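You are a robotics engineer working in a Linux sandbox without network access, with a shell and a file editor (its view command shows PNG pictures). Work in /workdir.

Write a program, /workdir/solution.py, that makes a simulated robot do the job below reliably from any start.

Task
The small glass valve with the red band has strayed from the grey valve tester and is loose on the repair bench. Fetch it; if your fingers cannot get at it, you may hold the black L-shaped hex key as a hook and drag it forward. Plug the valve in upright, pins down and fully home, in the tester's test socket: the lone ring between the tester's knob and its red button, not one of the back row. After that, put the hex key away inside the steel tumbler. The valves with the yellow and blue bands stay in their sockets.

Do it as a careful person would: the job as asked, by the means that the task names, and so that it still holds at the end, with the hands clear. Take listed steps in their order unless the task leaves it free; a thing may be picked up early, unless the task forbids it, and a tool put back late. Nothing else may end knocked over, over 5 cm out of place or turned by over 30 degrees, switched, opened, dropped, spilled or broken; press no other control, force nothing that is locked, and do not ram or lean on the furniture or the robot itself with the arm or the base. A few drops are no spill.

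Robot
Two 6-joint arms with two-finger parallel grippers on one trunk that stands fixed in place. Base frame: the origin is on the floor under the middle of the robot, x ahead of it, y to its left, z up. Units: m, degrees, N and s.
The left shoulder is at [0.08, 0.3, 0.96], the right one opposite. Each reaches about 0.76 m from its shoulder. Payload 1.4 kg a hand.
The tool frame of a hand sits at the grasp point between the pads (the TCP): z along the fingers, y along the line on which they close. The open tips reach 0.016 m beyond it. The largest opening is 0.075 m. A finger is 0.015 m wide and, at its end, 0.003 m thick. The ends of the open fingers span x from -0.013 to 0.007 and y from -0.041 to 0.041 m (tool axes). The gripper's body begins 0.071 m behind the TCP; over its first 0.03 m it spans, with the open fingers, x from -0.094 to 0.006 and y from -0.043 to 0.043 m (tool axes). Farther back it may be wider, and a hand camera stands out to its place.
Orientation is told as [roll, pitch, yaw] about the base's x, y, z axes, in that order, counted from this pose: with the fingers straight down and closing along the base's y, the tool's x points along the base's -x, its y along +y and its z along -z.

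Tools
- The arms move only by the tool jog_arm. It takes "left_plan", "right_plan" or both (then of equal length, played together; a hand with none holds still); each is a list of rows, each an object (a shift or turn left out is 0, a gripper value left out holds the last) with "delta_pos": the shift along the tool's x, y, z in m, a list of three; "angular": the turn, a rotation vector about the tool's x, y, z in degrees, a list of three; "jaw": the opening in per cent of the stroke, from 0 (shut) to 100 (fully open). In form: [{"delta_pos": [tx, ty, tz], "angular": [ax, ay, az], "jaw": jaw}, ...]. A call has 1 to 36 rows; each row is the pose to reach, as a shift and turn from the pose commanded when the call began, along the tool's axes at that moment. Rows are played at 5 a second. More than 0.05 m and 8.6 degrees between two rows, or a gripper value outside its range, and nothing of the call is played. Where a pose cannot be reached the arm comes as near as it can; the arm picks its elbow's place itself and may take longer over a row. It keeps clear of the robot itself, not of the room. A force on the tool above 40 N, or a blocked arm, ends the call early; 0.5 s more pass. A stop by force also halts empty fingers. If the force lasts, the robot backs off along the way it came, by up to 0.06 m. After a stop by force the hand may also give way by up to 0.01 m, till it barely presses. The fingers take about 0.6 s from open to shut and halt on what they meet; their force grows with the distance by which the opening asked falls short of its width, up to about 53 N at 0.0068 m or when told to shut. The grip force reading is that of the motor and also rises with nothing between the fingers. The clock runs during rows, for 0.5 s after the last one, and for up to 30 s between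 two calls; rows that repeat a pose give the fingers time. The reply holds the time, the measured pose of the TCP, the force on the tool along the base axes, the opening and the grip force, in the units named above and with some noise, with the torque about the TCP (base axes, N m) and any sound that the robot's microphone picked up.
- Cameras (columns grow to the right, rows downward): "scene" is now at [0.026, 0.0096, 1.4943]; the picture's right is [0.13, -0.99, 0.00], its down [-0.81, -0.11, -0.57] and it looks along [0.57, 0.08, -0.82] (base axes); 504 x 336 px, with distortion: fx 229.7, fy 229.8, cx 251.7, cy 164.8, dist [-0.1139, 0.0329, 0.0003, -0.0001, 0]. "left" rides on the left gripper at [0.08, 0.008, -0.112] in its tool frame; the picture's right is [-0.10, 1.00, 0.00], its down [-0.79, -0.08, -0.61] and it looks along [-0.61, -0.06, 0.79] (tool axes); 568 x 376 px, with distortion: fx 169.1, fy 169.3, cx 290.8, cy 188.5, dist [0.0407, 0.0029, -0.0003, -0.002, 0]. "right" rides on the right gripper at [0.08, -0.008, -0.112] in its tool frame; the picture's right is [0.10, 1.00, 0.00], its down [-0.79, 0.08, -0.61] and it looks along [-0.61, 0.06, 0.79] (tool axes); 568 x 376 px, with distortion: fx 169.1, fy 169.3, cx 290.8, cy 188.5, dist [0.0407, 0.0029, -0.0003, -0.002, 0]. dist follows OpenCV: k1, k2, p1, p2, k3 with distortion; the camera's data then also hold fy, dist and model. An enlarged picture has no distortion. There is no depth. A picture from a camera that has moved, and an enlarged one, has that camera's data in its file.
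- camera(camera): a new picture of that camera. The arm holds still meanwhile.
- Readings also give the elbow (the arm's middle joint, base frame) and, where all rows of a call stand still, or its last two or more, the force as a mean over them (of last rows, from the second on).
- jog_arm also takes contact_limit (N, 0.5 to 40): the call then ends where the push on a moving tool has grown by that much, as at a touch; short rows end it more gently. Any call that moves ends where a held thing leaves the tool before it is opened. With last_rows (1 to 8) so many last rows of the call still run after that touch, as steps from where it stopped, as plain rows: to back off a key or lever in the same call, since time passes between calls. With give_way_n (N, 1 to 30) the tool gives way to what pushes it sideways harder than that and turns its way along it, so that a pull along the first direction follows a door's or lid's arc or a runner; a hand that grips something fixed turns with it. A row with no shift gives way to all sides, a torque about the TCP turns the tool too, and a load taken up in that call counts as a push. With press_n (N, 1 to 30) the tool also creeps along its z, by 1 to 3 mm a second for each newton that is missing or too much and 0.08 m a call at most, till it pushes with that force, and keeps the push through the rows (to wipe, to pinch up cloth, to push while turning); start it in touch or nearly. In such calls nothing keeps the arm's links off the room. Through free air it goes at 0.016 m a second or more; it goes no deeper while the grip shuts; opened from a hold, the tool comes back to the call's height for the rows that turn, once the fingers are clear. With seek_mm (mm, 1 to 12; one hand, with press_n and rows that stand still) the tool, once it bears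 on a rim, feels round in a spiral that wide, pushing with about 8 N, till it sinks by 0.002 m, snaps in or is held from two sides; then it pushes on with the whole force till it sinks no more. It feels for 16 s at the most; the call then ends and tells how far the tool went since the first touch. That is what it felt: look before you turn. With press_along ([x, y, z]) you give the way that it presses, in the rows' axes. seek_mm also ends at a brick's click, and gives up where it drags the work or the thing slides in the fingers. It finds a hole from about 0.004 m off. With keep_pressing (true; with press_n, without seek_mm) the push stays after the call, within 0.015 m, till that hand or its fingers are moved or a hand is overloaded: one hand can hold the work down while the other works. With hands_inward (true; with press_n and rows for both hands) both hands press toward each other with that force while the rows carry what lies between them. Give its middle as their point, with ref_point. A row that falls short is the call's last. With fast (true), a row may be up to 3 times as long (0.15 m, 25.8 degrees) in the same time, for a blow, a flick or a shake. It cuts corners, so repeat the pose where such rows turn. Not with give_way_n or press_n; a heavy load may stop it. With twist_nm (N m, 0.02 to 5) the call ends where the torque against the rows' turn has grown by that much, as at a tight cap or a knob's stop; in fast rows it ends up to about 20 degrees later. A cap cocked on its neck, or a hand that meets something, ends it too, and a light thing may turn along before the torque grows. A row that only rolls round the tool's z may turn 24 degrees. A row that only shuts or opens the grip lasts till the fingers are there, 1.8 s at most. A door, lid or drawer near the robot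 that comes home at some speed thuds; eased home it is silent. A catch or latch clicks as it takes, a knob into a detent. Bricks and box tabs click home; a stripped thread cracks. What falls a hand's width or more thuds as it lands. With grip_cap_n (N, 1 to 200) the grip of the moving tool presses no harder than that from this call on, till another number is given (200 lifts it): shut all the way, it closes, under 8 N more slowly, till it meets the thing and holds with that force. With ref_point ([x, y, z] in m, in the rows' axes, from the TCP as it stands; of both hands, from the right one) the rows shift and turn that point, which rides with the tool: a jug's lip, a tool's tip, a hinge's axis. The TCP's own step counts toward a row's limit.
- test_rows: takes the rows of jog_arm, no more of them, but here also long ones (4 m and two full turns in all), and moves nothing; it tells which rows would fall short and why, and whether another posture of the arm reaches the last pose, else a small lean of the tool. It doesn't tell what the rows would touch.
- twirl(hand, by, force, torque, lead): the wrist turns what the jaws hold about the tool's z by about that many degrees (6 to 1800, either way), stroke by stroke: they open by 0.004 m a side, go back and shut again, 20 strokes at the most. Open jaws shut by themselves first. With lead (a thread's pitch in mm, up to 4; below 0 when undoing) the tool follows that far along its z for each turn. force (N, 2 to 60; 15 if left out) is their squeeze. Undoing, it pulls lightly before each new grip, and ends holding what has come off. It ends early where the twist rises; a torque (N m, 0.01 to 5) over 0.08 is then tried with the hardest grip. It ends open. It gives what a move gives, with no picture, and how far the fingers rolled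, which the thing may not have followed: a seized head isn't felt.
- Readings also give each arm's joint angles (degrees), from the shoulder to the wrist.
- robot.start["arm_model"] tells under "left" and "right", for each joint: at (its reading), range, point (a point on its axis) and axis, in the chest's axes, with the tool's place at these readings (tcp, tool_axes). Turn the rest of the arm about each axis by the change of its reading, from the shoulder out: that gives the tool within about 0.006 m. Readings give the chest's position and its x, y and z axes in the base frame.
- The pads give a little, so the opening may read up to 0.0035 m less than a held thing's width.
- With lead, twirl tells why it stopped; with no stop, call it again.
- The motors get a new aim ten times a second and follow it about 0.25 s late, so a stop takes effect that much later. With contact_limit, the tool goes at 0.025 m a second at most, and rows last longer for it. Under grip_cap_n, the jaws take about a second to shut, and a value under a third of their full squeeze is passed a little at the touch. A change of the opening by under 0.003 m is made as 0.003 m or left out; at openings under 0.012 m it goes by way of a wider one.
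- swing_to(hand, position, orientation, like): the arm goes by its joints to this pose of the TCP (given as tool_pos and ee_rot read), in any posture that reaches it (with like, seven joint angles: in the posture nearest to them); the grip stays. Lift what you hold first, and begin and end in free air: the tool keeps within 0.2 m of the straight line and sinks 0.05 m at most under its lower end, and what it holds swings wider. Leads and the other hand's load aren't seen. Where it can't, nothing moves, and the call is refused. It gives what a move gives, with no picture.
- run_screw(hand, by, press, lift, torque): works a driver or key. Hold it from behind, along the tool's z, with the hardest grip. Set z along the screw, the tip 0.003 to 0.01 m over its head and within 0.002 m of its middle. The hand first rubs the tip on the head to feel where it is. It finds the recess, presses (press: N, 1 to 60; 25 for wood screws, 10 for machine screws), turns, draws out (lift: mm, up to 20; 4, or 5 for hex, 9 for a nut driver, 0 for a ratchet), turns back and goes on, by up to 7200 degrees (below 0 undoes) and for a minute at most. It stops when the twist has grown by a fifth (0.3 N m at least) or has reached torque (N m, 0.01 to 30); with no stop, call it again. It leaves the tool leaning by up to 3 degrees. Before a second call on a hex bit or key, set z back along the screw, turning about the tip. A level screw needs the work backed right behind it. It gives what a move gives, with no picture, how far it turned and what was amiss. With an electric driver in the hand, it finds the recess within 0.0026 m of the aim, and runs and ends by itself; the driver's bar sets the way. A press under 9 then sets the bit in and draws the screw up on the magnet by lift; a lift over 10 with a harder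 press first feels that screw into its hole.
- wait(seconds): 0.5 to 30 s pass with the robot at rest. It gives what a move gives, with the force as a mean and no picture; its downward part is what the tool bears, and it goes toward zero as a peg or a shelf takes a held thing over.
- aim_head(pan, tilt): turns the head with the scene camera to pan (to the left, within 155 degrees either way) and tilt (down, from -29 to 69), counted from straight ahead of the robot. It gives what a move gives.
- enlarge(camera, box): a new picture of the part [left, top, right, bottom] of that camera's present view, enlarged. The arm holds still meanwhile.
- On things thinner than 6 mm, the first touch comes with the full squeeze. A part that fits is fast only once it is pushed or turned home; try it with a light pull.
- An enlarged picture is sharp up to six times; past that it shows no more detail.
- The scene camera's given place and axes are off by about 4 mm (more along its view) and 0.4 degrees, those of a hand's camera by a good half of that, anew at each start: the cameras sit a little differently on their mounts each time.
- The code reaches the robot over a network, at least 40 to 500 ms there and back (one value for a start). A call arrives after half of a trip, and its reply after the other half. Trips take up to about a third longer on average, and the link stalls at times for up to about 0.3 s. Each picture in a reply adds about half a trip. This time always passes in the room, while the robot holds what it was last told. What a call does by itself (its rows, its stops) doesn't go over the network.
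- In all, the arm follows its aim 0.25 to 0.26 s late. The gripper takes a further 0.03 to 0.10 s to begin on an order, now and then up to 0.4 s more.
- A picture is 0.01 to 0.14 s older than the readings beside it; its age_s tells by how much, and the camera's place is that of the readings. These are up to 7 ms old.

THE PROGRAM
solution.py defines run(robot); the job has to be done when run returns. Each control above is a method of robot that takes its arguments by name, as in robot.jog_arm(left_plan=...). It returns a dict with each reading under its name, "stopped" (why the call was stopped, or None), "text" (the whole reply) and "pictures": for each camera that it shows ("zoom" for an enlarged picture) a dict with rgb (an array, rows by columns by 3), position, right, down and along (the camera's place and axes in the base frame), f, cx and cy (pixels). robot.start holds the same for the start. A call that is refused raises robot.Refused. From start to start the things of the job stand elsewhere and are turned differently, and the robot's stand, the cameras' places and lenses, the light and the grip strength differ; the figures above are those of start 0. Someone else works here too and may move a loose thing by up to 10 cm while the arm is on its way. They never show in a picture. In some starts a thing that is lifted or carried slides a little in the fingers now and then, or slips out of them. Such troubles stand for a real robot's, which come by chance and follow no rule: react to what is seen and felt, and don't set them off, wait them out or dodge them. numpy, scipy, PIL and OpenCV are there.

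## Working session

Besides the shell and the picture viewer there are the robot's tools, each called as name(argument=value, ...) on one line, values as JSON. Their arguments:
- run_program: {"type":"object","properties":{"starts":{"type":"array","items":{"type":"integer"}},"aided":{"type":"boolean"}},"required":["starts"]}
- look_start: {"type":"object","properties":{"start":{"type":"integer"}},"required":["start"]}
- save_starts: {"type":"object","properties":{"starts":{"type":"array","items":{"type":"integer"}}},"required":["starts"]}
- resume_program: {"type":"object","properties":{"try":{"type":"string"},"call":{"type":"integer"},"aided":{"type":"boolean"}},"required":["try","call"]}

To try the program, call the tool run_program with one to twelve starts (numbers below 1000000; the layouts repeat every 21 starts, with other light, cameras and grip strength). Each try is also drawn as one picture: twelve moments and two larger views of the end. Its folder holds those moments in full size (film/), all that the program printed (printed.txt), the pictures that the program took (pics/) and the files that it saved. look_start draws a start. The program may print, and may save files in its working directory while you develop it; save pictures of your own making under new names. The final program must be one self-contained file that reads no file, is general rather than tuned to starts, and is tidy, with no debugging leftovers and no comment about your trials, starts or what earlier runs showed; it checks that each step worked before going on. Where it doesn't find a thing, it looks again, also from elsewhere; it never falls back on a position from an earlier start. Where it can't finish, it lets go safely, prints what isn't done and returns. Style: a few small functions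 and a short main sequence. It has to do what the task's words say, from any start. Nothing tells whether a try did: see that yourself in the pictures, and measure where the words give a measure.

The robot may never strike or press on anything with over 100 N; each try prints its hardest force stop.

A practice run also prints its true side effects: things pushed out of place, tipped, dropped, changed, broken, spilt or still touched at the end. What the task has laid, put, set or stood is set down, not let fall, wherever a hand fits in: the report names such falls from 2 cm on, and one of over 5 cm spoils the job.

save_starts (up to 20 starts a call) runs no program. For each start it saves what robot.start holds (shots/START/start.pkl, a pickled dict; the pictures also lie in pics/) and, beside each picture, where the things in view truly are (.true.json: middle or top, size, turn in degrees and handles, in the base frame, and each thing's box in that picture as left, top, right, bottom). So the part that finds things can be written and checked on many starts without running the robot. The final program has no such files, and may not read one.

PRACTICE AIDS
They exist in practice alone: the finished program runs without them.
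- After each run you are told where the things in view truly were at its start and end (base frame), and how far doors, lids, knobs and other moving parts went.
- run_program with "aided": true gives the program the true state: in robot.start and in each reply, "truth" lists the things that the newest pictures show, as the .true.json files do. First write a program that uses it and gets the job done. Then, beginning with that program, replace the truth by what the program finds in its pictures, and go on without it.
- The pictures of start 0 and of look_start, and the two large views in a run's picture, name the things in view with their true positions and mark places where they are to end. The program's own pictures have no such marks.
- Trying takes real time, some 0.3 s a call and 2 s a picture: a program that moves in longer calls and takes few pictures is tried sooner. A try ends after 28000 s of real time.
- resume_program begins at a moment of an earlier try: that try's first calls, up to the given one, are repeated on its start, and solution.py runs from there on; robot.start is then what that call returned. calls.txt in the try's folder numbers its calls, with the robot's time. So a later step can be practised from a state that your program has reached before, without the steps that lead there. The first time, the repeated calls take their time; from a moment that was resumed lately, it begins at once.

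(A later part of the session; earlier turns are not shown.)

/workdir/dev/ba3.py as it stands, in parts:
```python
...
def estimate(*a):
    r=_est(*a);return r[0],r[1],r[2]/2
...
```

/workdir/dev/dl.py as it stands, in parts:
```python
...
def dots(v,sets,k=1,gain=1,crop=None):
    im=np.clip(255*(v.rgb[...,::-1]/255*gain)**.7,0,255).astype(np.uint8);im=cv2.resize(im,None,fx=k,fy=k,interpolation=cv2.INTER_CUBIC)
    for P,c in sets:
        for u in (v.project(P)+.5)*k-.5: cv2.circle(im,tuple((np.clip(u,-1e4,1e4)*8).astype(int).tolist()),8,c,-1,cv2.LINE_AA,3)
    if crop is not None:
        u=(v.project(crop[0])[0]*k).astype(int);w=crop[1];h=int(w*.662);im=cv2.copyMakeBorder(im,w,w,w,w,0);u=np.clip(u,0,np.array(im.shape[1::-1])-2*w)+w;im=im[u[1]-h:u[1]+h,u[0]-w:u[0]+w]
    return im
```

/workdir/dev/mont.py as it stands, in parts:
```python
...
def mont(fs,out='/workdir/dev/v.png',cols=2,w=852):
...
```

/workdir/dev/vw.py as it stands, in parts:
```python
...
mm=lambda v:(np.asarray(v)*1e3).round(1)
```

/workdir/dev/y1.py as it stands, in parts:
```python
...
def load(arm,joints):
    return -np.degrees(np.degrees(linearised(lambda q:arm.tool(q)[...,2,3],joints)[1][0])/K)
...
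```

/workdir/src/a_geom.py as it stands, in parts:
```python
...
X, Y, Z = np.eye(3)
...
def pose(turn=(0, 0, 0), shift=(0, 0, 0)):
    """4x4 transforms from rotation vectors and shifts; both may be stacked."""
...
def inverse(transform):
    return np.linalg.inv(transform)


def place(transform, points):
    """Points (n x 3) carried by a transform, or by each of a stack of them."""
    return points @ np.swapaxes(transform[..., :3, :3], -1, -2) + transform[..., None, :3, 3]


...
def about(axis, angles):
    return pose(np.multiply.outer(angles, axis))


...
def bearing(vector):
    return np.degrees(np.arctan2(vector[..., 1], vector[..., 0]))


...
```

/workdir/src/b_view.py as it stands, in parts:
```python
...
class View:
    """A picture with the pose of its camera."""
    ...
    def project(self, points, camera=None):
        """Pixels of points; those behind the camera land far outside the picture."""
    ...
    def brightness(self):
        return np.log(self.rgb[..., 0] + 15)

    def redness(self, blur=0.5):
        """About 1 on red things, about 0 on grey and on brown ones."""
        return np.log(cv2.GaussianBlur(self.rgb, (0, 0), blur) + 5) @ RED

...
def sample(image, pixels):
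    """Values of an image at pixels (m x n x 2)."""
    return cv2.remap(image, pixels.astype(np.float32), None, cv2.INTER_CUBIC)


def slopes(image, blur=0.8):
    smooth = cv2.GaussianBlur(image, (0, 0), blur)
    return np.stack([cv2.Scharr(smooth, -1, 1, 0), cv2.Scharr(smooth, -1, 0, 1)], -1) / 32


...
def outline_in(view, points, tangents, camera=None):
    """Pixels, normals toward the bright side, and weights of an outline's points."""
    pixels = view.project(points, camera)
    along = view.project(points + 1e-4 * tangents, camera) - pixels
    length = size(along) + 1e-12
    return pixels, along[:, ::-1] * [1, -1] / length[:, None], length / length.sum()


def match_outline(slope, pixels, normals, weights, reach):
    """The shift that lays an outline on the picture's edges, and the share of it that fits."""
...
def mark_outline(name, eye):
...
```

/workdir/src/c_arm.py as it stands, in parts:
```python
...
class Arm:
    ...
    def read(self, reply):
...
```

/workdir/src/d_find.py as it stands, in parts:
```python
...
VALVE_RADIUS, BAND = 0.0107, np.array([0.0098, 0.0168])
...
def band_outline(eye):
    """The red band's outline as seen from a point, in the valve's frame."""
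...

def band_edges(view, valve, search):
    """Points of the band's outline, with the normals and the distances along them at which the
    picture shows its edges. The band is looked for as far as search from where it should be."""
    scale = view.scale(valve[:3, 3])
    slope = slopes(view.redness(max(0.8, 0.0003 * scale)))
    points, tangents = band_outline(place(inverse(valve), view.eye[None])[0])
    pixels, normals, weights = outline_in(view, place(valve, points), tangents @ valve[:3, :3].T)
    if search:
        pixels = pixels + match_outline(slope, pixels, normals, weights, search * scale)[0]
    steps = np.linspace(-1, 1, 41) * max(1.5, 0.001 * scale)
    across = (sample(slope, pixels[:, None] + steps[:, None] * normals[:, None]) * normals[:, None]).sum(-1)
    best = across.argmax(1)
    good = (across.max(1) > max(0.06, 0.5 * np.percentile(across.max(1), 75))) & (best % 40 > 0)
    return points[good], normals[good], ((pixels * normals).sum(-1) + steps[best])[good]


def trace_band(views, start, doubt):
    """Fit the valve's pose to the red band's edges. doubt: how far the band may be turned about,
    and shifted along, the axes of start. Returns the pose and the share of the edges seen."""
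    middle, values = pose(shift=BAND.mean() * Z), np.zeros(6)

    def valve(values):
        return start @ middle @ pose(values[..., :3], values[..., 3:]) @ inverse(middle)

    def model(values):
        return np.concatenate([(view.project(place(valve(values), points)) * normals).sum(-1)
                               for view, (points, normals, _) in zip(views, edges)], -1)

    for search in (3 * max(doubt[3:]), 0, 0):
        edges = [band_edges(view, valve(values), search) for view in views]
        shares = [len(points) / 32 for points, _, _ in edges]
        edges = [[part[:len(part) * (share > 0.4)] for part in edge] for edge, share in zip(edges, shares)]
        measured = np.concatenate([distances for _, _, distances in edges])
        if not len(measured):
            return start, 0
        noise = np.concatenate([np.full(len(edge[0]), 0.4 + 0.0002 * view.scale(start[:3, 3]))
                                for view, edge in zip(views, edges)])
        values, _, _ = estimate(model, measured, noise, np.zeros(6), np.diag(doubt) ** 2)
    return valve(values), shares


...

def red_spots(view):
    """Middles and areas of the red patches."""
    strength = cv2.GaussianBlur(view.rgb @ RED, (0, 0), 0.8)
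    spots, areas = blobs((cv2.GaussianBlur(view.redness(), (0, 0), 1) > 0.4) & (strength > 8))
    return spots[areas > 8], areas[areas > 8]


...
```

```bash
cd /workdir; cat src/g_job.py; cat dev/y1.py
```

```text
# ---------------------------------------------------------------- the robot at the bench

def park(arm):
    """Fold the arm up, out of the scene camera's view."""
    side, pan = (1 if arm.side == "left" else -1), arm.robot.start["head pan, tilt"][0]
    joints = np.array([arm.chain.leftward * side * max(side * pan + 60, 30), -30, 120, 30, 90, 0])
    if np.abs(joints - arm.commanded).max() > 1:
        travel(arm, joints)


def find_tester(robot):
    """The tester's pose in the base frame."""
    camera, (pan, tilt) = Camera(robot, "scene", camera_pose), robot.start["head pan, tilt"]
    for turn, nod in ((0, 0), (15, -8), (-15, -8), (45, 0), (-45, 0)):
        if turn:
            robot.aim_head(pan=pan + turn, tilt=tilt + nod)
        rough = guess_tester(camera.look())
        if rough is not None:
            tester = locate_tester(camera.zoom(place(rough, 0.05 * X[None])[0], 0.46), rough)
            if tester is not None:
                return tester
    raise Trouble("the tester is not in sight")


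def calibrate(arm):
    """Learn the arm's errors from several views of the tester."""
    joints, good = lookouts(arm), 0
    marks = np.array([middle for middle, _ in MARKS.values()])
    for lookout in spread_out(joints[in_sight(arm, joints, marks).sum(-1) >= 4], 14):
        travel(arm, lookout)
        arm.look()
        good += len(arm.marks_seen) >= 3
        if good == 6:
            arm.calibrated = True
            return
    raise Trouble(f"the {arm.side} hand's camera does not find the tester")


class Workplace:
    """The calibrated arms, the scene camera and the tumbler that stands in the way."""

    def __init__(self, robot, arms):
        for arm in arms:
            arm.go(arm.chain.solve(pose(shift=0.16 * Z) @ arm.tool(), arm.joints)[0])
            park(arm)
        base = inverse(find_tester(robot))
        self.scene = Camera(robot, "scene", lambda picture: base @ camera_pose(picture))
        for arm in arms:
            arm.base = base
        self.arms = [arm for arm in arms if len(lookouts(arm)) > 50]
        self.tumbler = self.find("tumbler", spot_tumbler)

    def blocks(self):
        return FITTINGS + [block(self.tumbler[:2, 3], radius=TUMBLER_RADIUS, top=TUMBLER_RIM, hollow=TUMBLER_BORE)]

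    def make_way_for(self, arm):
        for other in self.arms:
            if other is not arm:
                park(other)

    def scene_views(self):
        self.make_way_for(None)
        self.scene.look()
        for y in (0.24, -0.14, 0.44, -0.36):
            yield self.scene, self.scene.zoom(np.array([0, y, BENCH]), 0.52)

    def hand_views(self):
        for arm in self.arms:
            self.make_way_for(arm)
            if not arm.calibrated:
                calibrate(arm)
            for lookout in survey(arm, 8):
                travel(arm, lookout)
                yield arm.camera, arm.look()

    def find(self, name, spot):
        for views in (self.scene_views(), self.hand_views()):
            for camera, view in views:
                at = spot(camera, view)
                if at is not None:
                    return at
        raise Trouble(f"the {name} is nowhere to be seen")


# ---------------------------------------------------------------- picking up and putting down

def look_again(arm, joints, spot, point):
    """Look for a thing from above these angles, if need be with the hand rolled to one side."""
    for roll in (0, 70, -70):
        lookout = joints + [0, -11, 0, 0, 0, roll]
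        if arm.chain.leeway(lookout) > 2 and in_sight(arm, lookout, point[None])[0]:
            travel(arm, lookout)
            at = spot(arm.camera, arm.look())
            if at is not None:
                return at
    return None


def check_grip(arm):
    if not arm.thing.width[0] < arm.opening < arm.thing.width[1]:
        name, arm.thing = arm.thing.name, None
        raise Trouble(f"the {name} is not in the fingers")


def grasp(arm, thing, tool, hold):
    joints = arm.reach(tool)
    above = joints - 5 * SHOULDER_DOWN
    arm.set_jaws(thing.gape)
    travel(arm, above)
    arm.settle(above)
    if place(tool, finger_points(0)[0])[:, 2].min() < BENCH + 0.001:
        arm.lower(joints - 0.8 * SHOULDER_DOWN)
        arm.press(3)
        arm.set_jaws(thing.width[1] + 0.004)
        arm.press(3)
    else:
        arm.lower(joints)
    arm.set_jaws(0)
    arm.thing, arm.hold = thing, hold @ inverse(tool) @ arm.tool()
    check_grip(arm)
    arm.lift(5)
    check_grip(arm)


def release(arm):
    gape, arm.thing = arm.thing.gape, None
    arm.set_jaws(gape)
    arm.lift(7)


def put_down(work, arm, places):
    joints = arm.reach(best_tool(arm, arm.thing, places, arm.hold, work.blocks()))
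    travel(arm, joints - 3 * SHOULDER_DOWN)
    arm.settle(joints - 1.5 * SHOULDER_DOWN)
    arm.press(3)
    release(arm)


def fetch(work, thing, targets):
    """Get a thing into a hand that can take it to one of the targets; returns that arm."""
    at = None
    for _ in range(8):
        if at is None:
            at = work.find(thing.name, thing.spot)
        arm, hold, rest = plan(work.arms, thing, at, targets, work.blocks())
        work.make_way_for(arm)
        if not arm.calibrated:
            calibrate(arm)
            continue
        planned = place(at, thing.body)
        joints = arm.reach(best_tool(arm, thing, Choices.only(at), hold, work.blocks()))
        at = look_again(arm, joints, thing.spot, planned[0])
        if at is None or size(place(at, thing.body) - planned).max() > 0.012:
            continue
        grasp(arm, thing, best_tool(arm, thing, Choices.only(at), hold, work.blocks()), hold)
        if rest is None:
            return arm
        put_down(work, arm, Choices.only(rest))
        at = rest
    raise Trouble(f"the {thing.name} could not be picked up")


# ---------------------------------------------------------------- the job

def view_of_socket(arm):
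    arm.look()
    return arm.correct(arm.camera.zoom(0.02 * Z, 0.15))


def measure_valve(arm):
    """Update the hold from a picture of the valve in the fingers, over the socket."""
    view = view_of_socket(arm)
    valve, share = trace_band(view, arm.tool() @ inverse(arm.hold), [1, 3, 0.01, 0.004, 0.002, 0.004])
    if share > 0.6:
        arm.hold = inverse(valve) @ arm.tool()


def plug_valve(work):
    arm = fetch(work, VALVE, Choices.only(SEATED))

    def over_socket(shift):
        return arm.reach(best_tool(arm, VALVE, Choices.only(pose(shift=shift)), arm.hold, work.blocks()))

    travel(arm, over_socket(0.03 * Z))
    for force, x, y in ((20, 0, 0), (28, 0, 0), (28, 0.003, 0), (28, -0.003, 0)):
        arm.settle(over_socket(0.016 * Z))
        check_grip(arm)
        measure_valve(arm)
        arm.settle(over_socket([x, y, 0.01]))
        arm.sounds = ""
        arm.press(force, seek_mm=5)
        if "snap" in arm.sounds:
            break
        arm.lift(3)
    else:
        raise Trouble("the valve does not snap into the socket")
    release(arm)
    valve, share = trace_band(view_of_socket(arm), SEATED, [1, 1, 0.01, 0.001, 0.001, 0.004])
    if share < 0.5 or size(valve[:3, 3] - SEATED[:3, 3]) > 0.003:
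        raise Trouble("the valve does not sit in the socket")


def stow_key(work):
    arm = fetch(work, KEY, inside(work.tumbler))
    for _ in range(3):
        joints, planned = arm.reach(best_tool(arm, KEY, inside(work.tumbler), arm.hold, work.blocks())), work.tumbler
        travel(arm, joints - 14 * SHOULDER_DOWN)
        work.scene.look()
        seen = spot_tumbler(work.scene, work.scene.zoom(planned[:3, 3] + 0.04 * Z, 0.45))
        work.tumbler = work.find("tumbler", spot_tumbler) if seen is None else seen
        if size(gap(planned, work.tumbler)[:3]) < 0.012:
            break
    joints = arm.reach(best_tool(arm, KEY, inside(work.tumbler), arm.hold, work.blocks()))
    arm.settle(joints - 13 * SHOULDER_DOWN)
    check_grip(arm)
    arm.lower(joints)
    release(arm)


def let_go(work):
    """Set down what a hand still holds, and take the hands out of the way."""
    for arm in work.arms:
        if arm.thing and arm.opening > arm.thing.width[0]:
            put_down(work, arm, arm.thing.rests)
        arm.thing = None
        arm.set_jaws(max(arm.opening, 0.055))
        park(arm)


def persist(step, work):
    for _ in range(3):
        try:
            return step(work)
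        except Trouble as trouble:
            print(f"Trying again, as {trouble}.")
            let_go(work)
    step(work)


def run(robot):
    work = Workplace(robot, [Arm(robot, side) for side in ("left", "right")])
    persist(plug_valve, work)
    persist(stow_key, work)
    let_go(work)
mm=lambda v:(np.asarray(v)*1e3).round(1)
def resume(robot,name):
    global S,SPY
    now=robot.start;robot.start,A,base,S=pickle.load(open(f'/workdir/dev/{name}.pkl','rb'));SPY=robot
    arms={s:Arm(robot,s) for s in('left','right')}
    for s,a in arms.items():
        a.base=base;a.__dict__.update(A.get(s,{}));a.read(now);a.commanded=a.joints
    return arms,Camera(robot,'scene',lambda p:base@camera_pose(p))
def true(name='banded valve'):
    for t in SPY.truth or []:
        c=place(inverse(S),np.array([t['centre']]))[0]
        if t['name']==name and not(abs(c[0]-.115)<.002 and abs(c[2]-.028)<.002): return c,t['tilt'],t['yaw']
    return np.full(3,np.nan),None,None
K=np.array([80,80,80,10,10,10.])
def load(arm,joints):
    return -np.degrees(np.degrees(linearised(lambda q:arm.tool(q)[...,2,3],joints)[1][0])/K)
def experiment(robot):
    arms,scene=resume(robot,'s14');arm=arms['left'];arm.swing(arm.joints);arm.thing=VALVE
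    arm.look();c,tilt,_=true();arm.hold=inverse(pose(shift=c-.033*Z))@arm.tool();print('start',mm(c),tilt)
    def show(tag):
        v=arm.tool()@inverse(arm.hold);c,t,_=true();r=robot.last
        print(tag,'foot',mm(v[:3,3]),'tilt',np.degrees(v[:2,2]).round(1),'true',mm(c-.033*Z),t,'F',r.get('left_ft_force'),r.get('left_wrist_torque'),(r['stopped'] or '')[:60],r.get('heard') or '')
    def at(x,y,z): return arm.reach(pose(shift=[x,y,z])@arm.hold,arm.joints)
    def raw(path,**o):
        steps = gap(np.eye(4), inverse(arm.chain.forward(arm.commanded)) @ arm.chain.forward(np.array(path)))
        arm.read(robot.jog_arm(left_plan=[{"delta_pos": s[:3].tolist(), "angular": s[3:].tolist()} for s in steps],**o))
    def push(q,top,end=4):
        u=load(arm,q);fs=np.r_[np.linspace(end,top,9)[1:],[top]*4,np.linspace(top,end,7)[1:],end]
        raw(q+np.outer(fs,u));arm.commanded=q+end*u
    for x in(0,.001,-.001,0):
        q=at(x,0,.002);arm.settle(q-1.2*SHOULDER_DOWN);show(f'== {x} hover');arm.look();arm.camera.zoom(.02*Z,.12);scene.look();scene.zoom(.02*Z,.1)
        arm.go(q+1.5*SHOULDER_DOWN,pace=.006);show('touch');arm.sounds=''
        for F in(12,18,24,30):
            push(at(x,0,-.005),F);show(f'push{F}')
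            if arm.stopped: return
            if 'snap' in arm.sounds and F>20: break
        arm.swing(arm.joints);show('eased');arm.look();arm.camera.zoom(.02*Z,.12);scene.look();scene.zoom(.02*Z,.1)
        for F in(12,15,18,21):
            if 'snap' not in arm.sounds or 'pop' in arm.sounds: break
            q=arm.commanded;u=load(arm,q);raw(q-np.outer(np.r_[np.linspace(0,F,7)[1:],np.linspace(F,0,5)],u));show('pull')
        arm.go(at(0,0,.02))
```

```bash
cd /workdir; for f in dev/hook.py dev/x0.py dev/x1.py dev/vw.py dev/t12.py dev/t13.py dev/rp.py dev/res.py dev/r0.py dev/lv.py dev/dl.py dev/t7.py; do echo "#### $f"; cat $f; done; ls runs shots | head -80
```

```text
#### dev/hook.py

# ---- dev only
import pickle, time
np.set_printoptions(precision=2,suppress=True,linewidth=220)
class Spy:
    def __init__(s,r): s.r=r;s.log=[];s.start=r.start;s.Refused=r.Refused;s.notes=[];s.truth=r.start.get('truth')
    def __getattr__(s,n):
        def f(**k):
            r=getattr(s.r,n)(**k);s.log.append((n,k,r));s.last=r
            if r.get('truth'): s.truth=r['truth']
            return r
        return f
    def keep(s,tag,**k): s.notes.append((tag,len(s.log),k))
    def save(s): pickle.dump((s.start,s.log,s.notes),open('log.pkl','wb'))
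experiment=main=run
def run(robot):
    spy=Spy(robot)
    try: experiment(spy)
    finally: spy.save()
#### dev/x0.py

#### dev/x1.py
# valve from truth, extra pictures for data
_init=Workplace.__init__
def _i(s,robot,arms):
    global WORK,SPY
    WORK,SPY=s,robot;_init(s,robot,arms)
Workplace.__init__=_i
def true_valve():
    al=[t for l in SPY.log for t in l[2].get('truth') or []]
    g=lambda n:next(np.array(t['centre']) for t in al if t['name']==n)
    so,kn=g('valve tester test socket'),g('heater voltage knob');S=pose(np.round((bearing(kn-so)-90)/5)*5*Z,[so[0],so[1],.89])
    for t in SPY.log[-1][2].get('truth') or []:
        c=place(inverse(S),np.array([t['centre']]))[0]
        if t['name']=='banded valve' and not(abs(c[0]-.115)<.002 and abs(c[2]-.028)<.002): return c,t['tilt']
    return None,None
def _spot(camera,view):
    c,tilt=true_valve()
    if c is None: return None
    camera.zoom(c,.2)
    if tilt>20: raise SystemExit('valve fell')
    return pose(shift=c-.033*Z)
VALVE.spot=_spot
def measure_valve(arm):
    view_of_socket(arm);c,tilt=true_valve()
    WORK.scene.look();WORK.scene.zoom(.03*Z,.15)
    v=arm.tool()@inverse(arm.hold);arm.hold=inverse(pose(shift=c-place(v,.033*Z[None])[0])@v)@arm.tool()
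def trace_band(view,start,doubt): return start,1
_rel=release
def release(arm):
    if arm.thing is KEY: WORK.scene.look();WORK.scene.zoom(arm.tool()[:3,3],.25)
    _rel(arm)
_low=Arm.lower
def _l(s,j):
    if s.thing is KEY: s.camera.look();s.camera.zoom(place(s.tool(),s.load).mean(0),.2)
    _low(s,j)
Arm.lower=_l
def experiment(spy):
    main(spy);WORK.scene.look();WORK.scene.zoom(.03*Z,.15);WORK.scene.zoom(WORK.tumbler[:3,3],.2)
#### dev/vw.py
# walk(run): every picture of a logged run as (call, cam, View, truth dict, arm), with the current src
exec(open('/workdir/dev/dl.py').read())
class _R: pass
def truth_frame(start,log):
    al=[t for r in [start]+[l[2] for l in log] for t in r.get('truth') or []]
    g=lambda n:next((np.array(t['centre']) for t in al if t['name']==n),None)
    so,kn=g('valve tester test socket'),g('heater voltage knob')
    if so is None or kn is None:
        v0=next(t for t in al if t['name']=='banded valve' and t['centre'][2]<.86);return pose(v0['yaw']*Z,v0['centre'])@pose(shift=[-.074,-.26,.037])
    return pose(np.round((bearing(kn-so)-90)/5)*5*Z,[so[0],so[1],.89])
def eat(S,r,truth,i):
    for t in r.get('truth') or []:
        c=place(inverse(S),np.array([t['centre']]))[0]
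        n={'banded valve':'valve','hex key':'key','steel tumbler':'tumbler'}.get(t['name'])
        if n is None or(n=='valve' and abs(c[0]-.115)<.002 and abs(c[2]-.028)<.002 and min(abs(c[1]-.07),abs(c[1]-.02))<.002):continue
        truth[n]=(c,dict(t,yaw=t['yaw']-bearing(S[:3,0])),i)
def walk(d,state=None):
    d=glob.glob(f'/workdir/runs/*{d}')[0] if '/' not in d else d
    start,log,_=pickle.load(open(d+'/log.pkl','rb'));r=_R();r.start=start
    if state: r.start,A,base,S=pickle.load(open(f'/workdir/dev/{state}.pkl','rb'))
    else: S=truth_frame(start,log);base=None
    arms={s:Arm(r,s) for s in('left','right')};truth={};eat(S,start,truth,0)
    if state:
        for s,a in arms.items(): a.base=base;a.__dict__.update(A.get(s,{}))
    for i,(n,k,rep) in enumerate(log):
        eat(S,rep,truth,i+1)
        if n not in('camera','enlarge'):
            for a in arms.values(): a.read(rep)
            continue
        cam=k['camera'];p=rep['pictures'][cam if n=='camera' else 'zoom'];tag=cam+('*' if n=='enlarge' else '')
        if cam=='scene':
            if base is None:
                if n=='camera': rough=guess_tester(View(p,camera_pose(p)));continue
                T=locate_tester(View(p,camera_pose(p)),rough)
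                if T is None: continue
                base=inverse(T)
                for a in arms.values(): a.base=base
            yield i+1,tag,View(p,base@camera_pose(p)),dict(truth),None
        else:
            a=arms[cam];v=View(p,a.camera.locate(p))
            yield i+1,tag,(a.correct(v) if n=='camera' or size(v.on_level([252,168],0)[0])<.08 else v),dict(truth),a
mm=lambda v:(np.asarray(v)*1e3).round(1)
#### dev/t12.py
exec(open('/workdir/dev/vw.py').read())
P=pickle.load(open('/workdir/dev/pairs.pkl','rb'));rng=np.random.default_rng(0)
for p in P:
    if p[8]>6: continue
    V=[on_socket(View(*p[2:4])),on_socket(View(*p[4:6]))];c=p[7]
    h=bearing(-V[0].eye);out=[]
    for k in range(2):
        st=pose(shift=c-.033*Z+rng.normal(size=3)*.003)@about(Z,h)@about(Y,rng.normal()*3)
        v,sh=trace_band(V if k==0 else V[:1],st,[1,3,.01,.004,.002,.004]);out.append((mm(place(v,.033*Z[None])[0]-c),np.degrees(v[:2,2]).round(1),np.round(sh,2)))
    print(p[0][2:],p[1],mm(c-.033*Z),p[8],'ring',[(round(v.share[0],2),mm(v.share[1]/v.scale(0*Z)).tolist()) for v in V].__repr__().replace('np.float64',''),*out[0],'|',*out[1][:2])
#### dev/t13.py
exec(open('/workdir/dev/vw.py').read())
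P=pickle.load(open('/workdir/dev/pairs.pkl','rb'));ims=[]
for p in [p for p in P if (p[0][-2:],p[1]) in(('11',108),('t3',42))]:
    V=[on_socket(View(*p[2:4])),on_socket(View(*p[4:6]))];c=p[7]
    st=pose(shift=c-.033*Z)@about(Z,bearing(-V[0].eye))
    f,sh=trace_band(V,st,[.1,.1,.01,.004,.002,.004]);print(mm(f[:3,3]),mm(st[:3,3]),sh)
    for v in V:
        pts,n,d=band_edges(v,f,0);print(np.round(pts[:,2]*1e3).astype(int),(d-(v.project(place(f,pts))*n).sum(1)).round(1))
        k=300/(.016*v.scale(c));O=place(f,band_outline(place(inverse(f),v.eye[None])[0])[0])
        ims.append(dots(v,[(O,(0,255,0))],k=k,gain=3 if '11' in p[0] else 1,crop=((c-.02*Z)[None],300)))
        v.rgb=np.repeat(np.clip(v.redness(max(0.8, 0.0003 * v.scale(c)))[...,None]*200+40,0,255),3,-1)
        ims.append(dots(v,[(O,(0,0,255))],k=k,crop=((c-.02*Z)[None],300)))
mont(ims,cols=4,w=450)
#### dev/rp.py
# replay a logged run with the current src, printing diagnostics: rp.py RUNGLOB [-q]
exec(open('/workdir/dev/dl.py').read())
import builtins
QUIET=()
class End(BaseException): pass
class Replay:
    class Refused(Exception): pass
    def __init__(s,d):
        s.start,s.log,_=pickle.load(open(d+'/log.pkl','rb'));s.i=0;s.truth={};s.dir=d
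        al=[t for r in [s.start]+[l[2] for l in s.log] for t in r.get('truth') or []]
        g=lambda n:next((np.array(t['centre']) for t in al if t['name']==n),None)
        so,kn=g('valve tester test socket'),g('heater voltage knob')
        v0=next(t for t in al if t['name']=='banded valve' and t['centre'][2]<.86);s.S=pose(v0['yaw']*Z,v0['centre'])@pose(shift=[-.074,-.26,.037]) if so is None or kn is None else pose(np.round((bearing(kn-so)-90)/5)*5*Z,[so[0],so[1],.89])
        s.eat(s.start)
    def eat(s,r):
        for t in r.get('truth') or []:
            c=place(inverse(s.S),np.array([t['centre']]))[0]
            n={'banded valve':'valve','hex key':'key','steel tumbler':'tumbler'}.get(t['name'])
            if n is None or(n=='valve' and abs(c[0]-.115)<.002 and abs(c[2]-.028)<.002 and min(abs(c[1]-.07),abs(c[1]-.02))<.002):continue
            s.truth[n]=(c,t,s.i)
    def tr(s,n):
        if n not in s.truth: return '?'
        c,t,i=s.truth[n];return f"{(c*1e3).round().astype(int)} yaw{t['yaw']:.0f} tilt{t['tilt']}"+('' if i==s.i else f'@{i}')
    def __getattr__(s,n):
        def f(**k):
            if s.i>=len(s.log): raise End('log over')
            m,kk,r=s.log[s.i]
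            if m!=n: raise End(f'diverged at {s.i+1}: {n} vs {m}')
            s.i+=1;old=dict(s.truth);s.eat(r);s.last=r
            for q in old:
                if size(old[q][0]-s.truth[q][0])>.004 and q+'MOVE' not in QUIET: say('  moved',q,s.tr(q))
            if r.get('stopped') or r.get('heard'): say('!',(r.get('stopped') or '')[:75],r.get('heard'))
            return r
        return f
def say(*a):
    if LOUD: builtins.print(R.i,*a)
def wrap(name,after,obj=None):
    f=getattr(obj,name) if obj else globals()[name]
    def g(*a,**k):
        r=f(*a,**k);after(r,*a,**k);return r
    if obj: setattr(obj,name,g)
    else: globals()[name]=g
    return g
mm=lambda v:(np.asarray(v)*1e3).round(1)
mid=lambda th,at:place(at,{'valve':np.array([[0,0,.033]]),'key':np.array([[0,.0155,.045]])}[th])[0]
def instrument():
    wrap('calibrate',lambda r,a:say('cal',a.side,r,a.errors[:9].round(1),mm(a.errors[9:12]).round()))
    wrap('likeliest_key',lambda r,v:say('key %.2f'%r[1],mm(mid('key',r[0])).round(),R.tr('key')) if r[1]>.6 and v.lens[0,0]>300 else 0)
    wrap('likeliest_tumbler',lambda r,v:say('tum %.2f'%r[1],mm(r[0][:2,3]).round(),R.tr('tumbler')) if r[1]>.45 else 0)
    wrap('fit_valve',lambda r,v,sp,l:say('valve %.2f'%r[1],mm(sp).round() if r[0] is None else mm(mid('valve',r[0])),R.tr('valve') if r[1]>.5 else ''))
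    wrap('plan',lambda r,arms,th,*a:say('plan',th.name,r[0].side,'hold',int(np.argmin(size((th.holds.poses-r[1]).reshape(-1,16)))),None if r[2] is None else mm(r[2][:2,3])))
    wrap('check_grip',lambda r,a:say('grip %.1f'%(a.opening*1e3),mm(mid(a.thing.name,a.tool()@inverse(a.hold)))))
    def mv(r,a):
        v=a.tool()@inverse(a.hold);say('measured',mm(mid('valve',v)),np.degrees(v[:2,2]).round(1),a.marks_seen,R.tr('valve'))
    wrap('measure_valve',mv)
    wrap('press',lambda r,a,f,**k:say('pressed',f,mm(a.tool()[:3,3]) if not a.thing else mm((a.tool()@inverse(a.hold))[:3,3]),'tips',mm(place(a.tool(),finger_points(a.opening)[0])[:,2].min()-BENCH)),Arm)
def load(d):
    exec(open(d+'/solution.py').read(),globals());Spy.save=lambda s:0
def replay(d,loud=True):
    global R,LOUD
    R=Replay(d);LOUD=loud;builtins.print('==',d.split('/')[-1],len(R.log),'calls')
    try: run(R)
    except End as e: builtins.print('END',e)
    except Exception as e: builtins.print('TROUBLE',e)
if __name__=='__main__':
    for d in sorted(glob.glob(f'/workdir/runs/{sys.argv[1]}')):
        load(d);instrument();replay(d)
#### dev/res.py
# state_at(run,call,name): pickles start + calibrated arms for a resumed experiment
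exec(open('/workdir/dev/vw.py').read())
if __name__=='__main__':
    d=glob.glob(f'/workdir/runs/*{sys.argv[1]}')[0];call=int(sys.argv[2]);start,log,_=pickle.load(open(d+'/log.pkl','rb'));A={};base=None
    for i,tag,v,tr,a in walk(d):
        if i>call: break
        if a: A[a.side]=dict(errors=a.errors.copy(),spread=a.spread.copy(),base=a.base,calibrated=True);base=a.base
    pickle.dump((start,A,base,truth_frame(start,log)),open(f'/workdir/dev/{sys.argv[3]}.pkl','wb'));print(list(A),log[call-1][0])
#### dev/r0.py
mm=lambda v:(np.asarray(v)*1e3).round(1)
def resume(robot,name):
    global S,SPY
    now=robot.start;robot.start,A,base,S=pickle.load(open(f'/workdir/dev/{name}.pkl','rb'));SPY=robot
    arms={s:Arm(robot,s) for s in('left','right')}
    for s,a in arms.items():
        a.base=base;a.__dict__.update(A.get(s,{}));a.read(now);a.commanded=a.joints
    return arms,Camera(robot,'scene',lambda p:base@camera_pose(p))
def true(name='banded valve'):
    for t in SPY.truth or []:
        c=place(inverse(S),np.array([t['centre']]))[0]
        if t['name']==name and not(abs(c[0]-.115)<.002 and abs(c[2]-.028)<.002): return c,t['tilt'],t['yaw']
    return np.full(3,np.nan),None,None
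K=np.array([80,80,80,10,10,10.])
def load(arm,joints):
    return -np.degrees(np.degrees(linearised(lambda q:arm.tool(q)[...,2,3],joints)[1][0])/K)
#### dev/lv.py
# lv.py RUN cols width calls... : montage of logged pictures (calls may be RUNGLOB:call)
import sys,pickle,glob,cv2,numpy as np
from mont import mont
L={};ims=[];run=sys.argv[1]
for a in sys.argv[4:]:
    if ':' in a: run,a=a.split(':')
    if run not in L: L[run]=pickle.load(open(glob.glob(f'/workdir/runs/*{run}*/log.pkl')[0],'rb'))[1]
    p=L[run][int(a)-1][2].get('pictures') or {}
    for n,q in p.items():
        im=(255*(q['rgb'][...,::-1]/255)**.7).astype(np.uint8);cv2.putText(im,f'{run}:{a} {n}',(5,18),0,.55,(0,255,255),1);ims.append(im)
mont(ims,cols=int(sys.argv[2]),w=int(sys.argv[3]))
#### dev/dl.py
import sys,pickle,json,glob,time,os
sys.path.insert(0,'/workdir/dev')
for f in sorted(glob.glob('/workdir/src/[a-z]_*.py')): exec(open(f).read())
from mont import mont
np.set_printoptions(precision=2,suppress=True,linewidth=200)
def dots(v,sets,k=1,gain=1,crop=None):
    im=np.clip(255*(v.rgb[...,::-1]/255*gain)**.7,0,255).astype(np.uint8);im=cv2.resize(im,None,fx=k,fy=k,interpolation=cv2.INTER_CUBIC)
    for P,c in sets:
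        for u in (v.project(P)+.5)*k-.5: cv2.circle(im,tuple((np.clip(u,-1e4,1e4)*8).astype(int).tolist()),8,c,-1,cv2.LINE_AA,3)
    if crop is not None:
        u=(v.project(crop[0])[0]*k).astype(int);w=crop[1];h=int(w*.662);im=cv2.copyMakeBorder(im,w,w,w,w,0);u=np.clip(u,0,np.array(im.shape[1::-1])-2*w)+w;im=im[u[1]-h:u[1]+h,u[0]-w:u[0]+w]
    return im
#### dev/t7.py
exec(open('/workdir/dev/dl.py').read())
class R: pass
def layout(s):
    T={}
    for c in ['scene','left','right']:
        for t in json.load(open(f'/workdir/shots/{s}/pics/000_{c}.true.json'))['things']:
            if t['name']!='banded valve' or t['centre'][2]<.9: T[t['name']]=t
    V=T['banded valve'];S=pose(V['yaw']*Z,V['centre'])@pose(shift=[-.074,-.26,.037])
    r=R();r.start=pickle.load(open(f'/workdir/shots/{s}/start.pkl','rb'))
    arms=[Arm(r,x) for x in('left','right')]
    for a in arms:a.base=inverse(S)
    return r,arms,T,S
if __name__=='__main__':
  for s in [int(x) for x in sys.argv[1:]]:
    r,arms,T,S=layout(s);I=inverse(S)
    tum=pose(shift=place(I,np.array([T['steel tumbler']['centre']]))[0]*[1,1,0]+TUMBLER_RIM*Z) if 'steel tumbler' in T else pose(shift=[-.1,-.15,TUMBLER_RIM])
    blocks=FITTINGS+[block(tum[:2,3],radius=TUMBLER_RADIUS,top=TUMBLER_RIM,hollow=.031)]
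    marks=np.array([m for m,_ in MARKS.values()]);t=time.time();L=[lookouts(a) for a in arms]
    n=[int(((sight(a,l,marks)>0).sum(-1)>=4).sum()) for a,l in zip(arms,L)];print(s,'lookouts',[len(l) for l in L],n,'%.1f'%(time.time()-t))
    def show(thing,at,tg):
        t=time.time()
        try:
            a,h,rest=plan(arms,thing,at,tg,blocks)
            g=best_tool(a,thing,Choices.only(at),h,blocks);e=best_tool(a,thing,tg if rest is None else Choices.only(rest),h,blocks)
            lean=lambda g:np.degrees(np.arccos(-g[2,2]))
            print('  ',thing.name,a.side,'rest',None if rest is None else rest[:2,3],'pick %.0f %.1f'%(lean(g),rate(a,g[None],thing.gape,blocks)[0]),a.reach(g).round(),'put %.0f %.1f z%.0f'%(lean(e),rate(a,e[None],thing.gape,blocks)[0],(e@inverse(h))[2,3]*1e3),a.reach(e).round(),'%.1fs'%(time.time()-t))
            if rest is not None: show(thing,rest,tg)
        except Trouble as e: print('  ',e)
    show(VALVE,pose(shift=[.074,.26,BENCH]),Choices.only(SEATED))
    if 'hex key' in T:
        p=r.start['pictures']['scene'];k=T['hex key'];c=place(I,np.array([k['centre']]))[0];c[2]=BENCH+KEY_HALF
        hd=place(I,np.array(k['handles']))[0]
        y=k['yaw']-T['banded valve']['yaw'];d=about(Z,y)[:3,0]
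        show(KEY,lying(c,y,0)@pose(shift=-KEY_BODY.max(0)/2),inside(tum))
runs:
003_start44
004_start0
005_start0
006_start0
006_start21
006_start42
007_start1
008_start1
009_start1
010_start1
011_start1
012_start1
013_start1
014_start1
015_start1
016_start11
016_start12
016_start14
016_start3
016_start4
016_start8
017_start14
018_start14
019_start14
020_start14
021_start14

shots:
0
1
10
11
12
13
14
15
16
17
18
19
20
21
3
4
44
5
6
7
8
9
```

```bash
cd /workdir; python3 - <<'E'
s=open('src/d_find.py').read()
a=s.index('def band_edges');b=s.index('def red_spots')
s=s[:a]+'''def band_edges(view, valve, search):
    """Points of the band's outline, with the normals and the distances along them at which the
    picture shows its edges. The band is looked for as far as search from where it should be."""
    scale = view.scale(valve[:3, 3])
    slope = slopes(view.redness(max(0.8, 0.0003 * scale)))
    points, tangents = band_outline(place(inverse(valve), view.eye[None])[0])
    pixels, normals, weights = outline_in(view, place(valve, points), tangents @ valve[:3, :3].T)
    pixels = pixels + match_outline(slope, pixels, normals, weights, search * scale)[0]
    steps = np.linspace(-1, 1, 41) * max(1.5, 0.001 * scale)
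    across = (sample(slope, pixels[:, None] + steps[:, None] * normals[:, None]) * normals[:, None]).sum(-1)
    best = across.argmax(1)
    good = (across.max(1) > max(0.06, 0.5 * np.percentile(across.max(1), 75))) & (best % 40 > 0)
    good &= good.mean() > 0.4
    return points[good], normals[good], ((pixels * normals).sum(-1) + steps[best])[good], tangents[good, 2] ** 2


def trace_band(views, start, doubt):
    """Fit the valve's pose to the red band's edges. doubt: how far the band may be turned about,
    and shifted along, the axes of start. Returns the pose and each view's share of edges seen."""
    middle, values = pose(shift=BAND.mean() * Z), np.zeros(7)
    scales = [view.scale(start[:3, 3]) for view in views]

    def valve(values):
        return start @ middle @ pose(values[..., :3], values[..., 3:6]) @ inverse(middle)

    def model(values):      # the last value tells how much narrower shade makes the band look
        return np.concatenate([(view.project(place(valve(values), points)) * normals).sum(-1)
                               + scale * sides * values[..., 6:]
                               for view, scale, (points, normals, _, sides) in zip(views, scales, edges)], -1)

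    for search in (3 * max(doubt[3:]), 0.003):
        edges = [band_edges(view, valve(values), search) for view in views]
        counts = [len(edge[0]) for edge in edges]
        if any(counts):
            values, _, _ = estimate(model, np.concatenate([edge[2] for edge in edges]),
                                    np.repeat(0.4 + 0.0002 * np.array(scales), counts),
                                    np.zeros(7), np.diag([*doubt, 0.001]) ** 2)
    return valve(values), np.array(counts) / 32


def on_socket(view):
    """The view, shifted so that the test socket falls exactly where the picture shows it."""
    outline = outline_in(view, *mark_outline("socket", view.eye))
    shift, share = match_outline(slopes(view.brightness(), 1.2), *outline, 0.003 * view.scale(0 * Z))
    x, y = view.lens[:2, 2] + shift * (share > 0.45)
    return View(dict(view.picture, cx=x, cy=y), view.pose)


'''+s[b:]
open('src/d_find.py','w').write(s)
E
cat > dev/t12.py <<'E'
exec(open('/workdir/dev/vw.py').read())
P=pickle.load(open('/workdir/dev/pairs.pkl','rb'));rng=np.random.default_rng(0)
for p in P:
    V=[on_socket(View(*p[2:4])),on_socket(View(*p[4:6]))];c=p[7]
    h=bearing(-V[0].eye);out=[]
    for k,(vs,t) in enumerate(((V,.5),(V,5),(V[:1],.5))):
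        st=pose(shift=c-.033*Z+rng.normal(size=3)*.003)@about(Z,h)
        v,sh=trace_band(vs,st,[.5,t,.01,.004,.002,.004]);out.append((mm(place(v,.033*Z[None])[0]-c),np.degrees(v[:2,2]).round(1),np.round(sh,2)))
    print(p[0][2:],p[1],mm(c-.033*Z),p[8],*out[0],'|',*out[1][:2],'|',out[2][0])
E
python3 dev/t12.py
```

```text
6_start3 42 [-2.  1. 15.] 0 [-0.2  0.1  0.1] [0.  0.8] [0.91 0.72] | [-0.7  0.4  0.4] [-1.8  1.9] | [ 1.9 -1.5 -1. ]
6_start3 53 [-1.  1.  8.] 2 [0.1 0.4 0.2] [0.2 0.4] [0.91 0.66] | [-0.1  0.5  0.3] [-0.3  0.7] | [-0.   0.4  0.2]
6_start8 42 [-3.  0. 16.] 1 [-0.5 -0.6  0. ] [0.  0.7] [0.91 0.66] | [-1.  -0.4  0.2] [-1.4  1.3] | [ 2.4 -1.9 -0.9]
6_start8 75 [-5.  0. 15.] 0 [0.2 0.1 0.3] [-0.1  0.4] [0.91 0.66] | [-0.2  0.2  0.5] [-1.4  0.8] | [ 2.3 -0.9 -0.7]
6_start8 85 [-2. -1. 13.] 1 [-0.2 -0.1  0.6] [-0.   0.3] [0.91 0.69] | [-0.4  0.   0.7] [-0.7  0.7] | [ 1.5 -0.9 -0.3]
6_start11 76 [-2.  0. 14.] 2 [ 5.2  2.  -2.5] [-0.1  0.2] [0.75 0.  ] | [10.4  3.8 -4.7] [1.9 1.1] | [ 4.4  1.7 -2.1]
6_start11 108 [ 0.  1. 13.] 0 [-1.9 -0.6  1.2] [-0.6  0.5] [0.81 0.44] | [-3.  -0.9  1.6] [-6.1 -2.2] | [ 5.   1.8 -1.9]
6_start11 119 [-3. -2. 11.] 3 [-2.7 -0.5  1.2] [-0.4  0.2] [0.66 0.44] | [-3.4 -0.7  1.5] [-3.2 -0.9] | [ 2.4  1.4 -1.2]
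6_start11 130 [-2. -1. 10.] 11 [-3.5 -1.3  2.5] [0.1 0.7] [0.56 0.56] | [-2.5 -1.   2. ] [2.9 1.8] | [-0.7 -0.1  1.3]
6_start11 140 [-2.  1. 14.] 11 [-2.5 -0.8  1.4] [ 0.3 -0.1] [0.62 0.56] | [-1.8 -0.4  1.1] [2.5 0.8] | [-2.4 -0.7  1.4]
6_start14 42 [-3. -1. 16.] 1 [-0.3  0.3  0.1] [-0.1  0.2] [0.91 0.75] | [-0.8  0.4  0.3] [-1.1  0.5] | [ 1.3 -0.5 -0.6]
6_start14 53 [-2.  0. 12.] 2 [-0.1  0.5  0.2] [0.1 0.1] [0.88 0.72] | [0.1 0.4 0.1] [ 0.7 -0.1] | [-1.   0.8  0.5]
6_start14 64 [-1.  0. 12.] 4 [-1.7  0.4  0.6] [0.4 0.2] [0.91 0.75] | [-0.9  0.1  0.2] [ 2.4 -0.5] | [-2.3  0.5  0.7]
6_start14 74 [-1.  1. 13.] 5 [-1.7  0.1  1.2] [0.7 0.7] [0.88 0.69] | [-0.9 -0.2  0.8] [ 3.1 -0.2] | [-4.8  1.3  2.4]
6_start14 108 [-3. -2. 11.] 1 [ 0.6 -0.5  0.5] [0.1 0.5] [0.94 0.66] | [ 0.4 -0.4  0.6] [-0.5  0.7] | [ 1.  -0.8  0.3]
8_start14 8 [-1.  1.  7.] 1 [-0.6 -0.1  0.9] [-0.1  0.3] [0.91 0.69] | [-0.7 -0.1  0.9] [-1.1  0.8] | [ 0.9 -0.9  0.2]
8_start14 25 [0. 0. 7.] 3 [-0.5 -0.1  0.6] [0.3 0.4] [0.94 0.75] | [-0.3 -0.1  0.5] [1.1 0.1] | [-1.5  0.3  1. ]
8_start14 44 [-3.  0.  9.] 3 [-0.7 -0.2  0.8] [0.3 0.2] [0.78 0.78] | [-0.4 -0.3  0.6] [ 1.8 -0.3] | [-3.3  0.8  1.8]
8_start14 65 [-2.  2.  7.] 3 [-0.7 -0.2  1. ] [0.3 0.6] [0.91 0.69] | [-0.6 -0.2  0.9] [0.7 0.4] | [-1.  -0.2  1.1]
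8_start14 82 [ 2.  0. 10.] 4 [-1.3 -0.1  0.8] [0.6 0.5] [0.91 0.69] | [-0.6 -0.3  0.5] [ 2.5 -0.3] | [-2.8  0.4  1.4]
9_start14 7 [-1.  1.  4.] 1 [-0.3 -0.2  0.3] [-0.  0.] [1.   0.66] | [-0.3 -0.2  0.4] [-0.2  0.1] | [-0.3 -0.3  0.3]
9_start14 14 [-1.  0. -5.] 1 [ 0.3 -0.1  0.5] [-0.5  0.6] [0.97 0.59] | [-1.1  0.3  1.1] [-4.4  1.9] | [ 5.3 -2.2 -1.3]
0_start14 7 [-1.  0. 10.] 1 [ 0.2  0.1 -0. ] [-0.2  0.6] [0.94 0.72] | [-0.5  0.3  0.3] [-2.2  1.3] | [ 2.4 -1.  -0.9]
0_start14 14 [13. -4. -3.] 25 [-8.5  1.6  7.7] [ 0.4 -1. ] [0.47 0.41] | [-1.8 -0.5  2.5] [20.7 -7.7] | [-1.7 -0.2  6.6]
0_start14 21 [-2.  0. 12.] 30 [-5.   0.2  6. ] [ 0.3 -0.2] [0.5 0. ] | [ 9.2 -0.2 -6. ] [0. 0.] | [-7.1  1.3  6.6]
0_start14 28 [ 18.  -7. -10.] 65 [ 4.1  3.  -0.5] [0. 0.] [0. 0.] | [1.9 0.9 9.6] [ 1.5 -0.3] | [-4.4  3.6  4.8]
0_start14 35 [-2. -1. 16.] 72 [-3.8 -3.5 -5.3] [0. 0.] [0. 0.] | [-2.9 -9.3 -3.4] [0. 0.] | [ 3.9 -1.   2.6]
0_start14 42 [-5.  0. -7.] 72 [-1.5  5.3  0.6] [0. 0.] [0. 0.] | [-1.1  7.7 -1. ] [0. 0.] | [-3.7  0.6 -0.1]
0_start14 49 [-4.  1. 21.] 72 [ 3.2 -2.8  2.4] [0. 0.] [0. 0.] | [ 2.6 -2.   0.5] [0. 0.] | [-2.5  7.  -2.1]
0_start14 56 [-3. -1. -7.] 71 [-1.4 -3.2 -1. ] [0. 0.] [0. 0.] | [-0.   2.3 -1.8] [0. 0.] | [-0.6 -4.2 -2.5]
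0_start14 63 [-2.  0. 20.] 72 [ 8.3  3.1 -2.3] [0. 0.] [0. 0.] | [-4.  -2.9 -0.1] [0. 0.] | [ 0.1 -2.2 -3.9]
0_start14 70 [-3.  0. -7.] 72 [ 4.3  1.4 -1.1] [0. 0.] [0. 0.] | [-0.7 -1.6 -8.8] [0. 0.] | [ 0.3 -3.2 -3. ]
1_start14 7 [ 0.  2. 10.] 0 [ 0.2 -0.1 -0.4] [-0.2  0.4] [0.94 0.78] | [-0.5  0.1 -0.1] [-2.2  1.2] | [ 1.3 -0.7 -0.9]
1_start14 16 [-1.  0. -5.] 1 [0.7 0.3 0.5] [-0.4  0.6] [0.91 0.66] | [-0.6  0.7  1. ] [-3.7  1.7] | [ 2.1 -0.2 -0.1]
1_start14 25 [-1. -1.  9.] 2 [0.4 0.3 0. ] [-0.3  0.6] [0.94 0.75] | [-0.5  0.6  0.4] [-2.8  1.6] | [ 4.3 -1.4 -1.6]
1_start14 34 [ 0.  0. -5.] 0 [-0.3  0.   0.4] [-0.3  0.3] [0.97 0.69] | [-1.1  0.3  0.8] [-2.6  1.1] | [ 2.2 -0.9 -0.6]
1_start14 44 [-1.  0. 12.] 1 [ 0.  -0.2  0.1] [-0.1  0.6] [0.88 0.72] | [-0.6  0.   0.3] [-1.6  1.1] | [ 2.3 -1.2 -0.8]
1_start14 53 [ 0.  0. -5.] 0 [0.2 0.2 0.2] [-0.2  0.3] [1.   0.59] | [-0.5  0.5  0.4] [-2.1  1.1] | [ 2.  -0.4 -0.5]
1_start14 62 [-1.  0. 12.] 1 [-0.  -0.4  0.4] [-0.   0.4] [0.84 0.72] | [-0.5 -0.2  0.6] [-1.2  0.8] | [ 2.3 -1.4 -0.6]
1_start14 71 [ 0.  0. -5.] 0 [0.  0.2 0.3] [-0.3  0.3] [0.91 0.66] | [-0.7  0.4  0.6] [-2.4  1.1] | [ 1.7 -0.4 -0.4]
```

```bash
cd /workdir; cat > dev/t13.py <<'E'
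exec(open('/workdir/dev/vw.py').read())
P=pickle.load(open('/workdir/dev/pairs.pkl','rb'));ims=[]
for p in [p for p in P if (p[0][-2:],p[1]) in(('11',108),('11',76),('t3',42))]:
    V=[on_socket(View(*p[2:4])),on_socket(View(*p[4:6]))];c=p[7]
    st=pose(shift=c-.033*Z)@about(Z,bearing(-V[0].eye))
    f,sh=trace_band(V,st,[.1,.1,.01,.004,.002,.004]);print(mm(f[:3,3]),mm(st[:3,3]),sh,[mm(v.eye) for v in V])
    for v in V:
        k=300/(.025*v.scale(c));O=place(st,band_outline(place(inverse(st),v.eye[None])[0])[0]);R=mark_outline('socket',v.eye)[0]
        ims.append(dots(v,[(O,(0,255,0)),(R,(255,255,0))],k=k,gain=3 if '11' in p[0] else 1,crop=((c-.025*Z)[None],300)))
        v.rgb=np.repeat(np.clip(v.redness(max(0.8, 0.0003 * v.scale(c)))[...,None]*200+40,0,255),3,-1)
        ims.append(dots(v,[(O,(0,0,255))],k=k,crop=((c-.025*Z)[None],300)))
mont(ims,cols=4,w=450)
E
python3 dev/t13.py
```

```text
[-2.1  0.8 15. ] [-2.  1. 15.] [0.91 0.69] [array([-115.5,   74.9,   75.6]), array([-586.3,    4.5,  625.1])]
[ 3.8  2.1 11.3] [-2.  0. 14.] [0.75 0.  ] [array([-128. ,  -48.7,   77. ]), array([-607.1,  121.8,  601.3])]
[ 6.1  3.1 10.6] [ 0.  1. 13.] [0.84 0.  ] [array([-126.4,  -47.8,   79.3]), array([-607.1,  121.8,  601.3])]
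```

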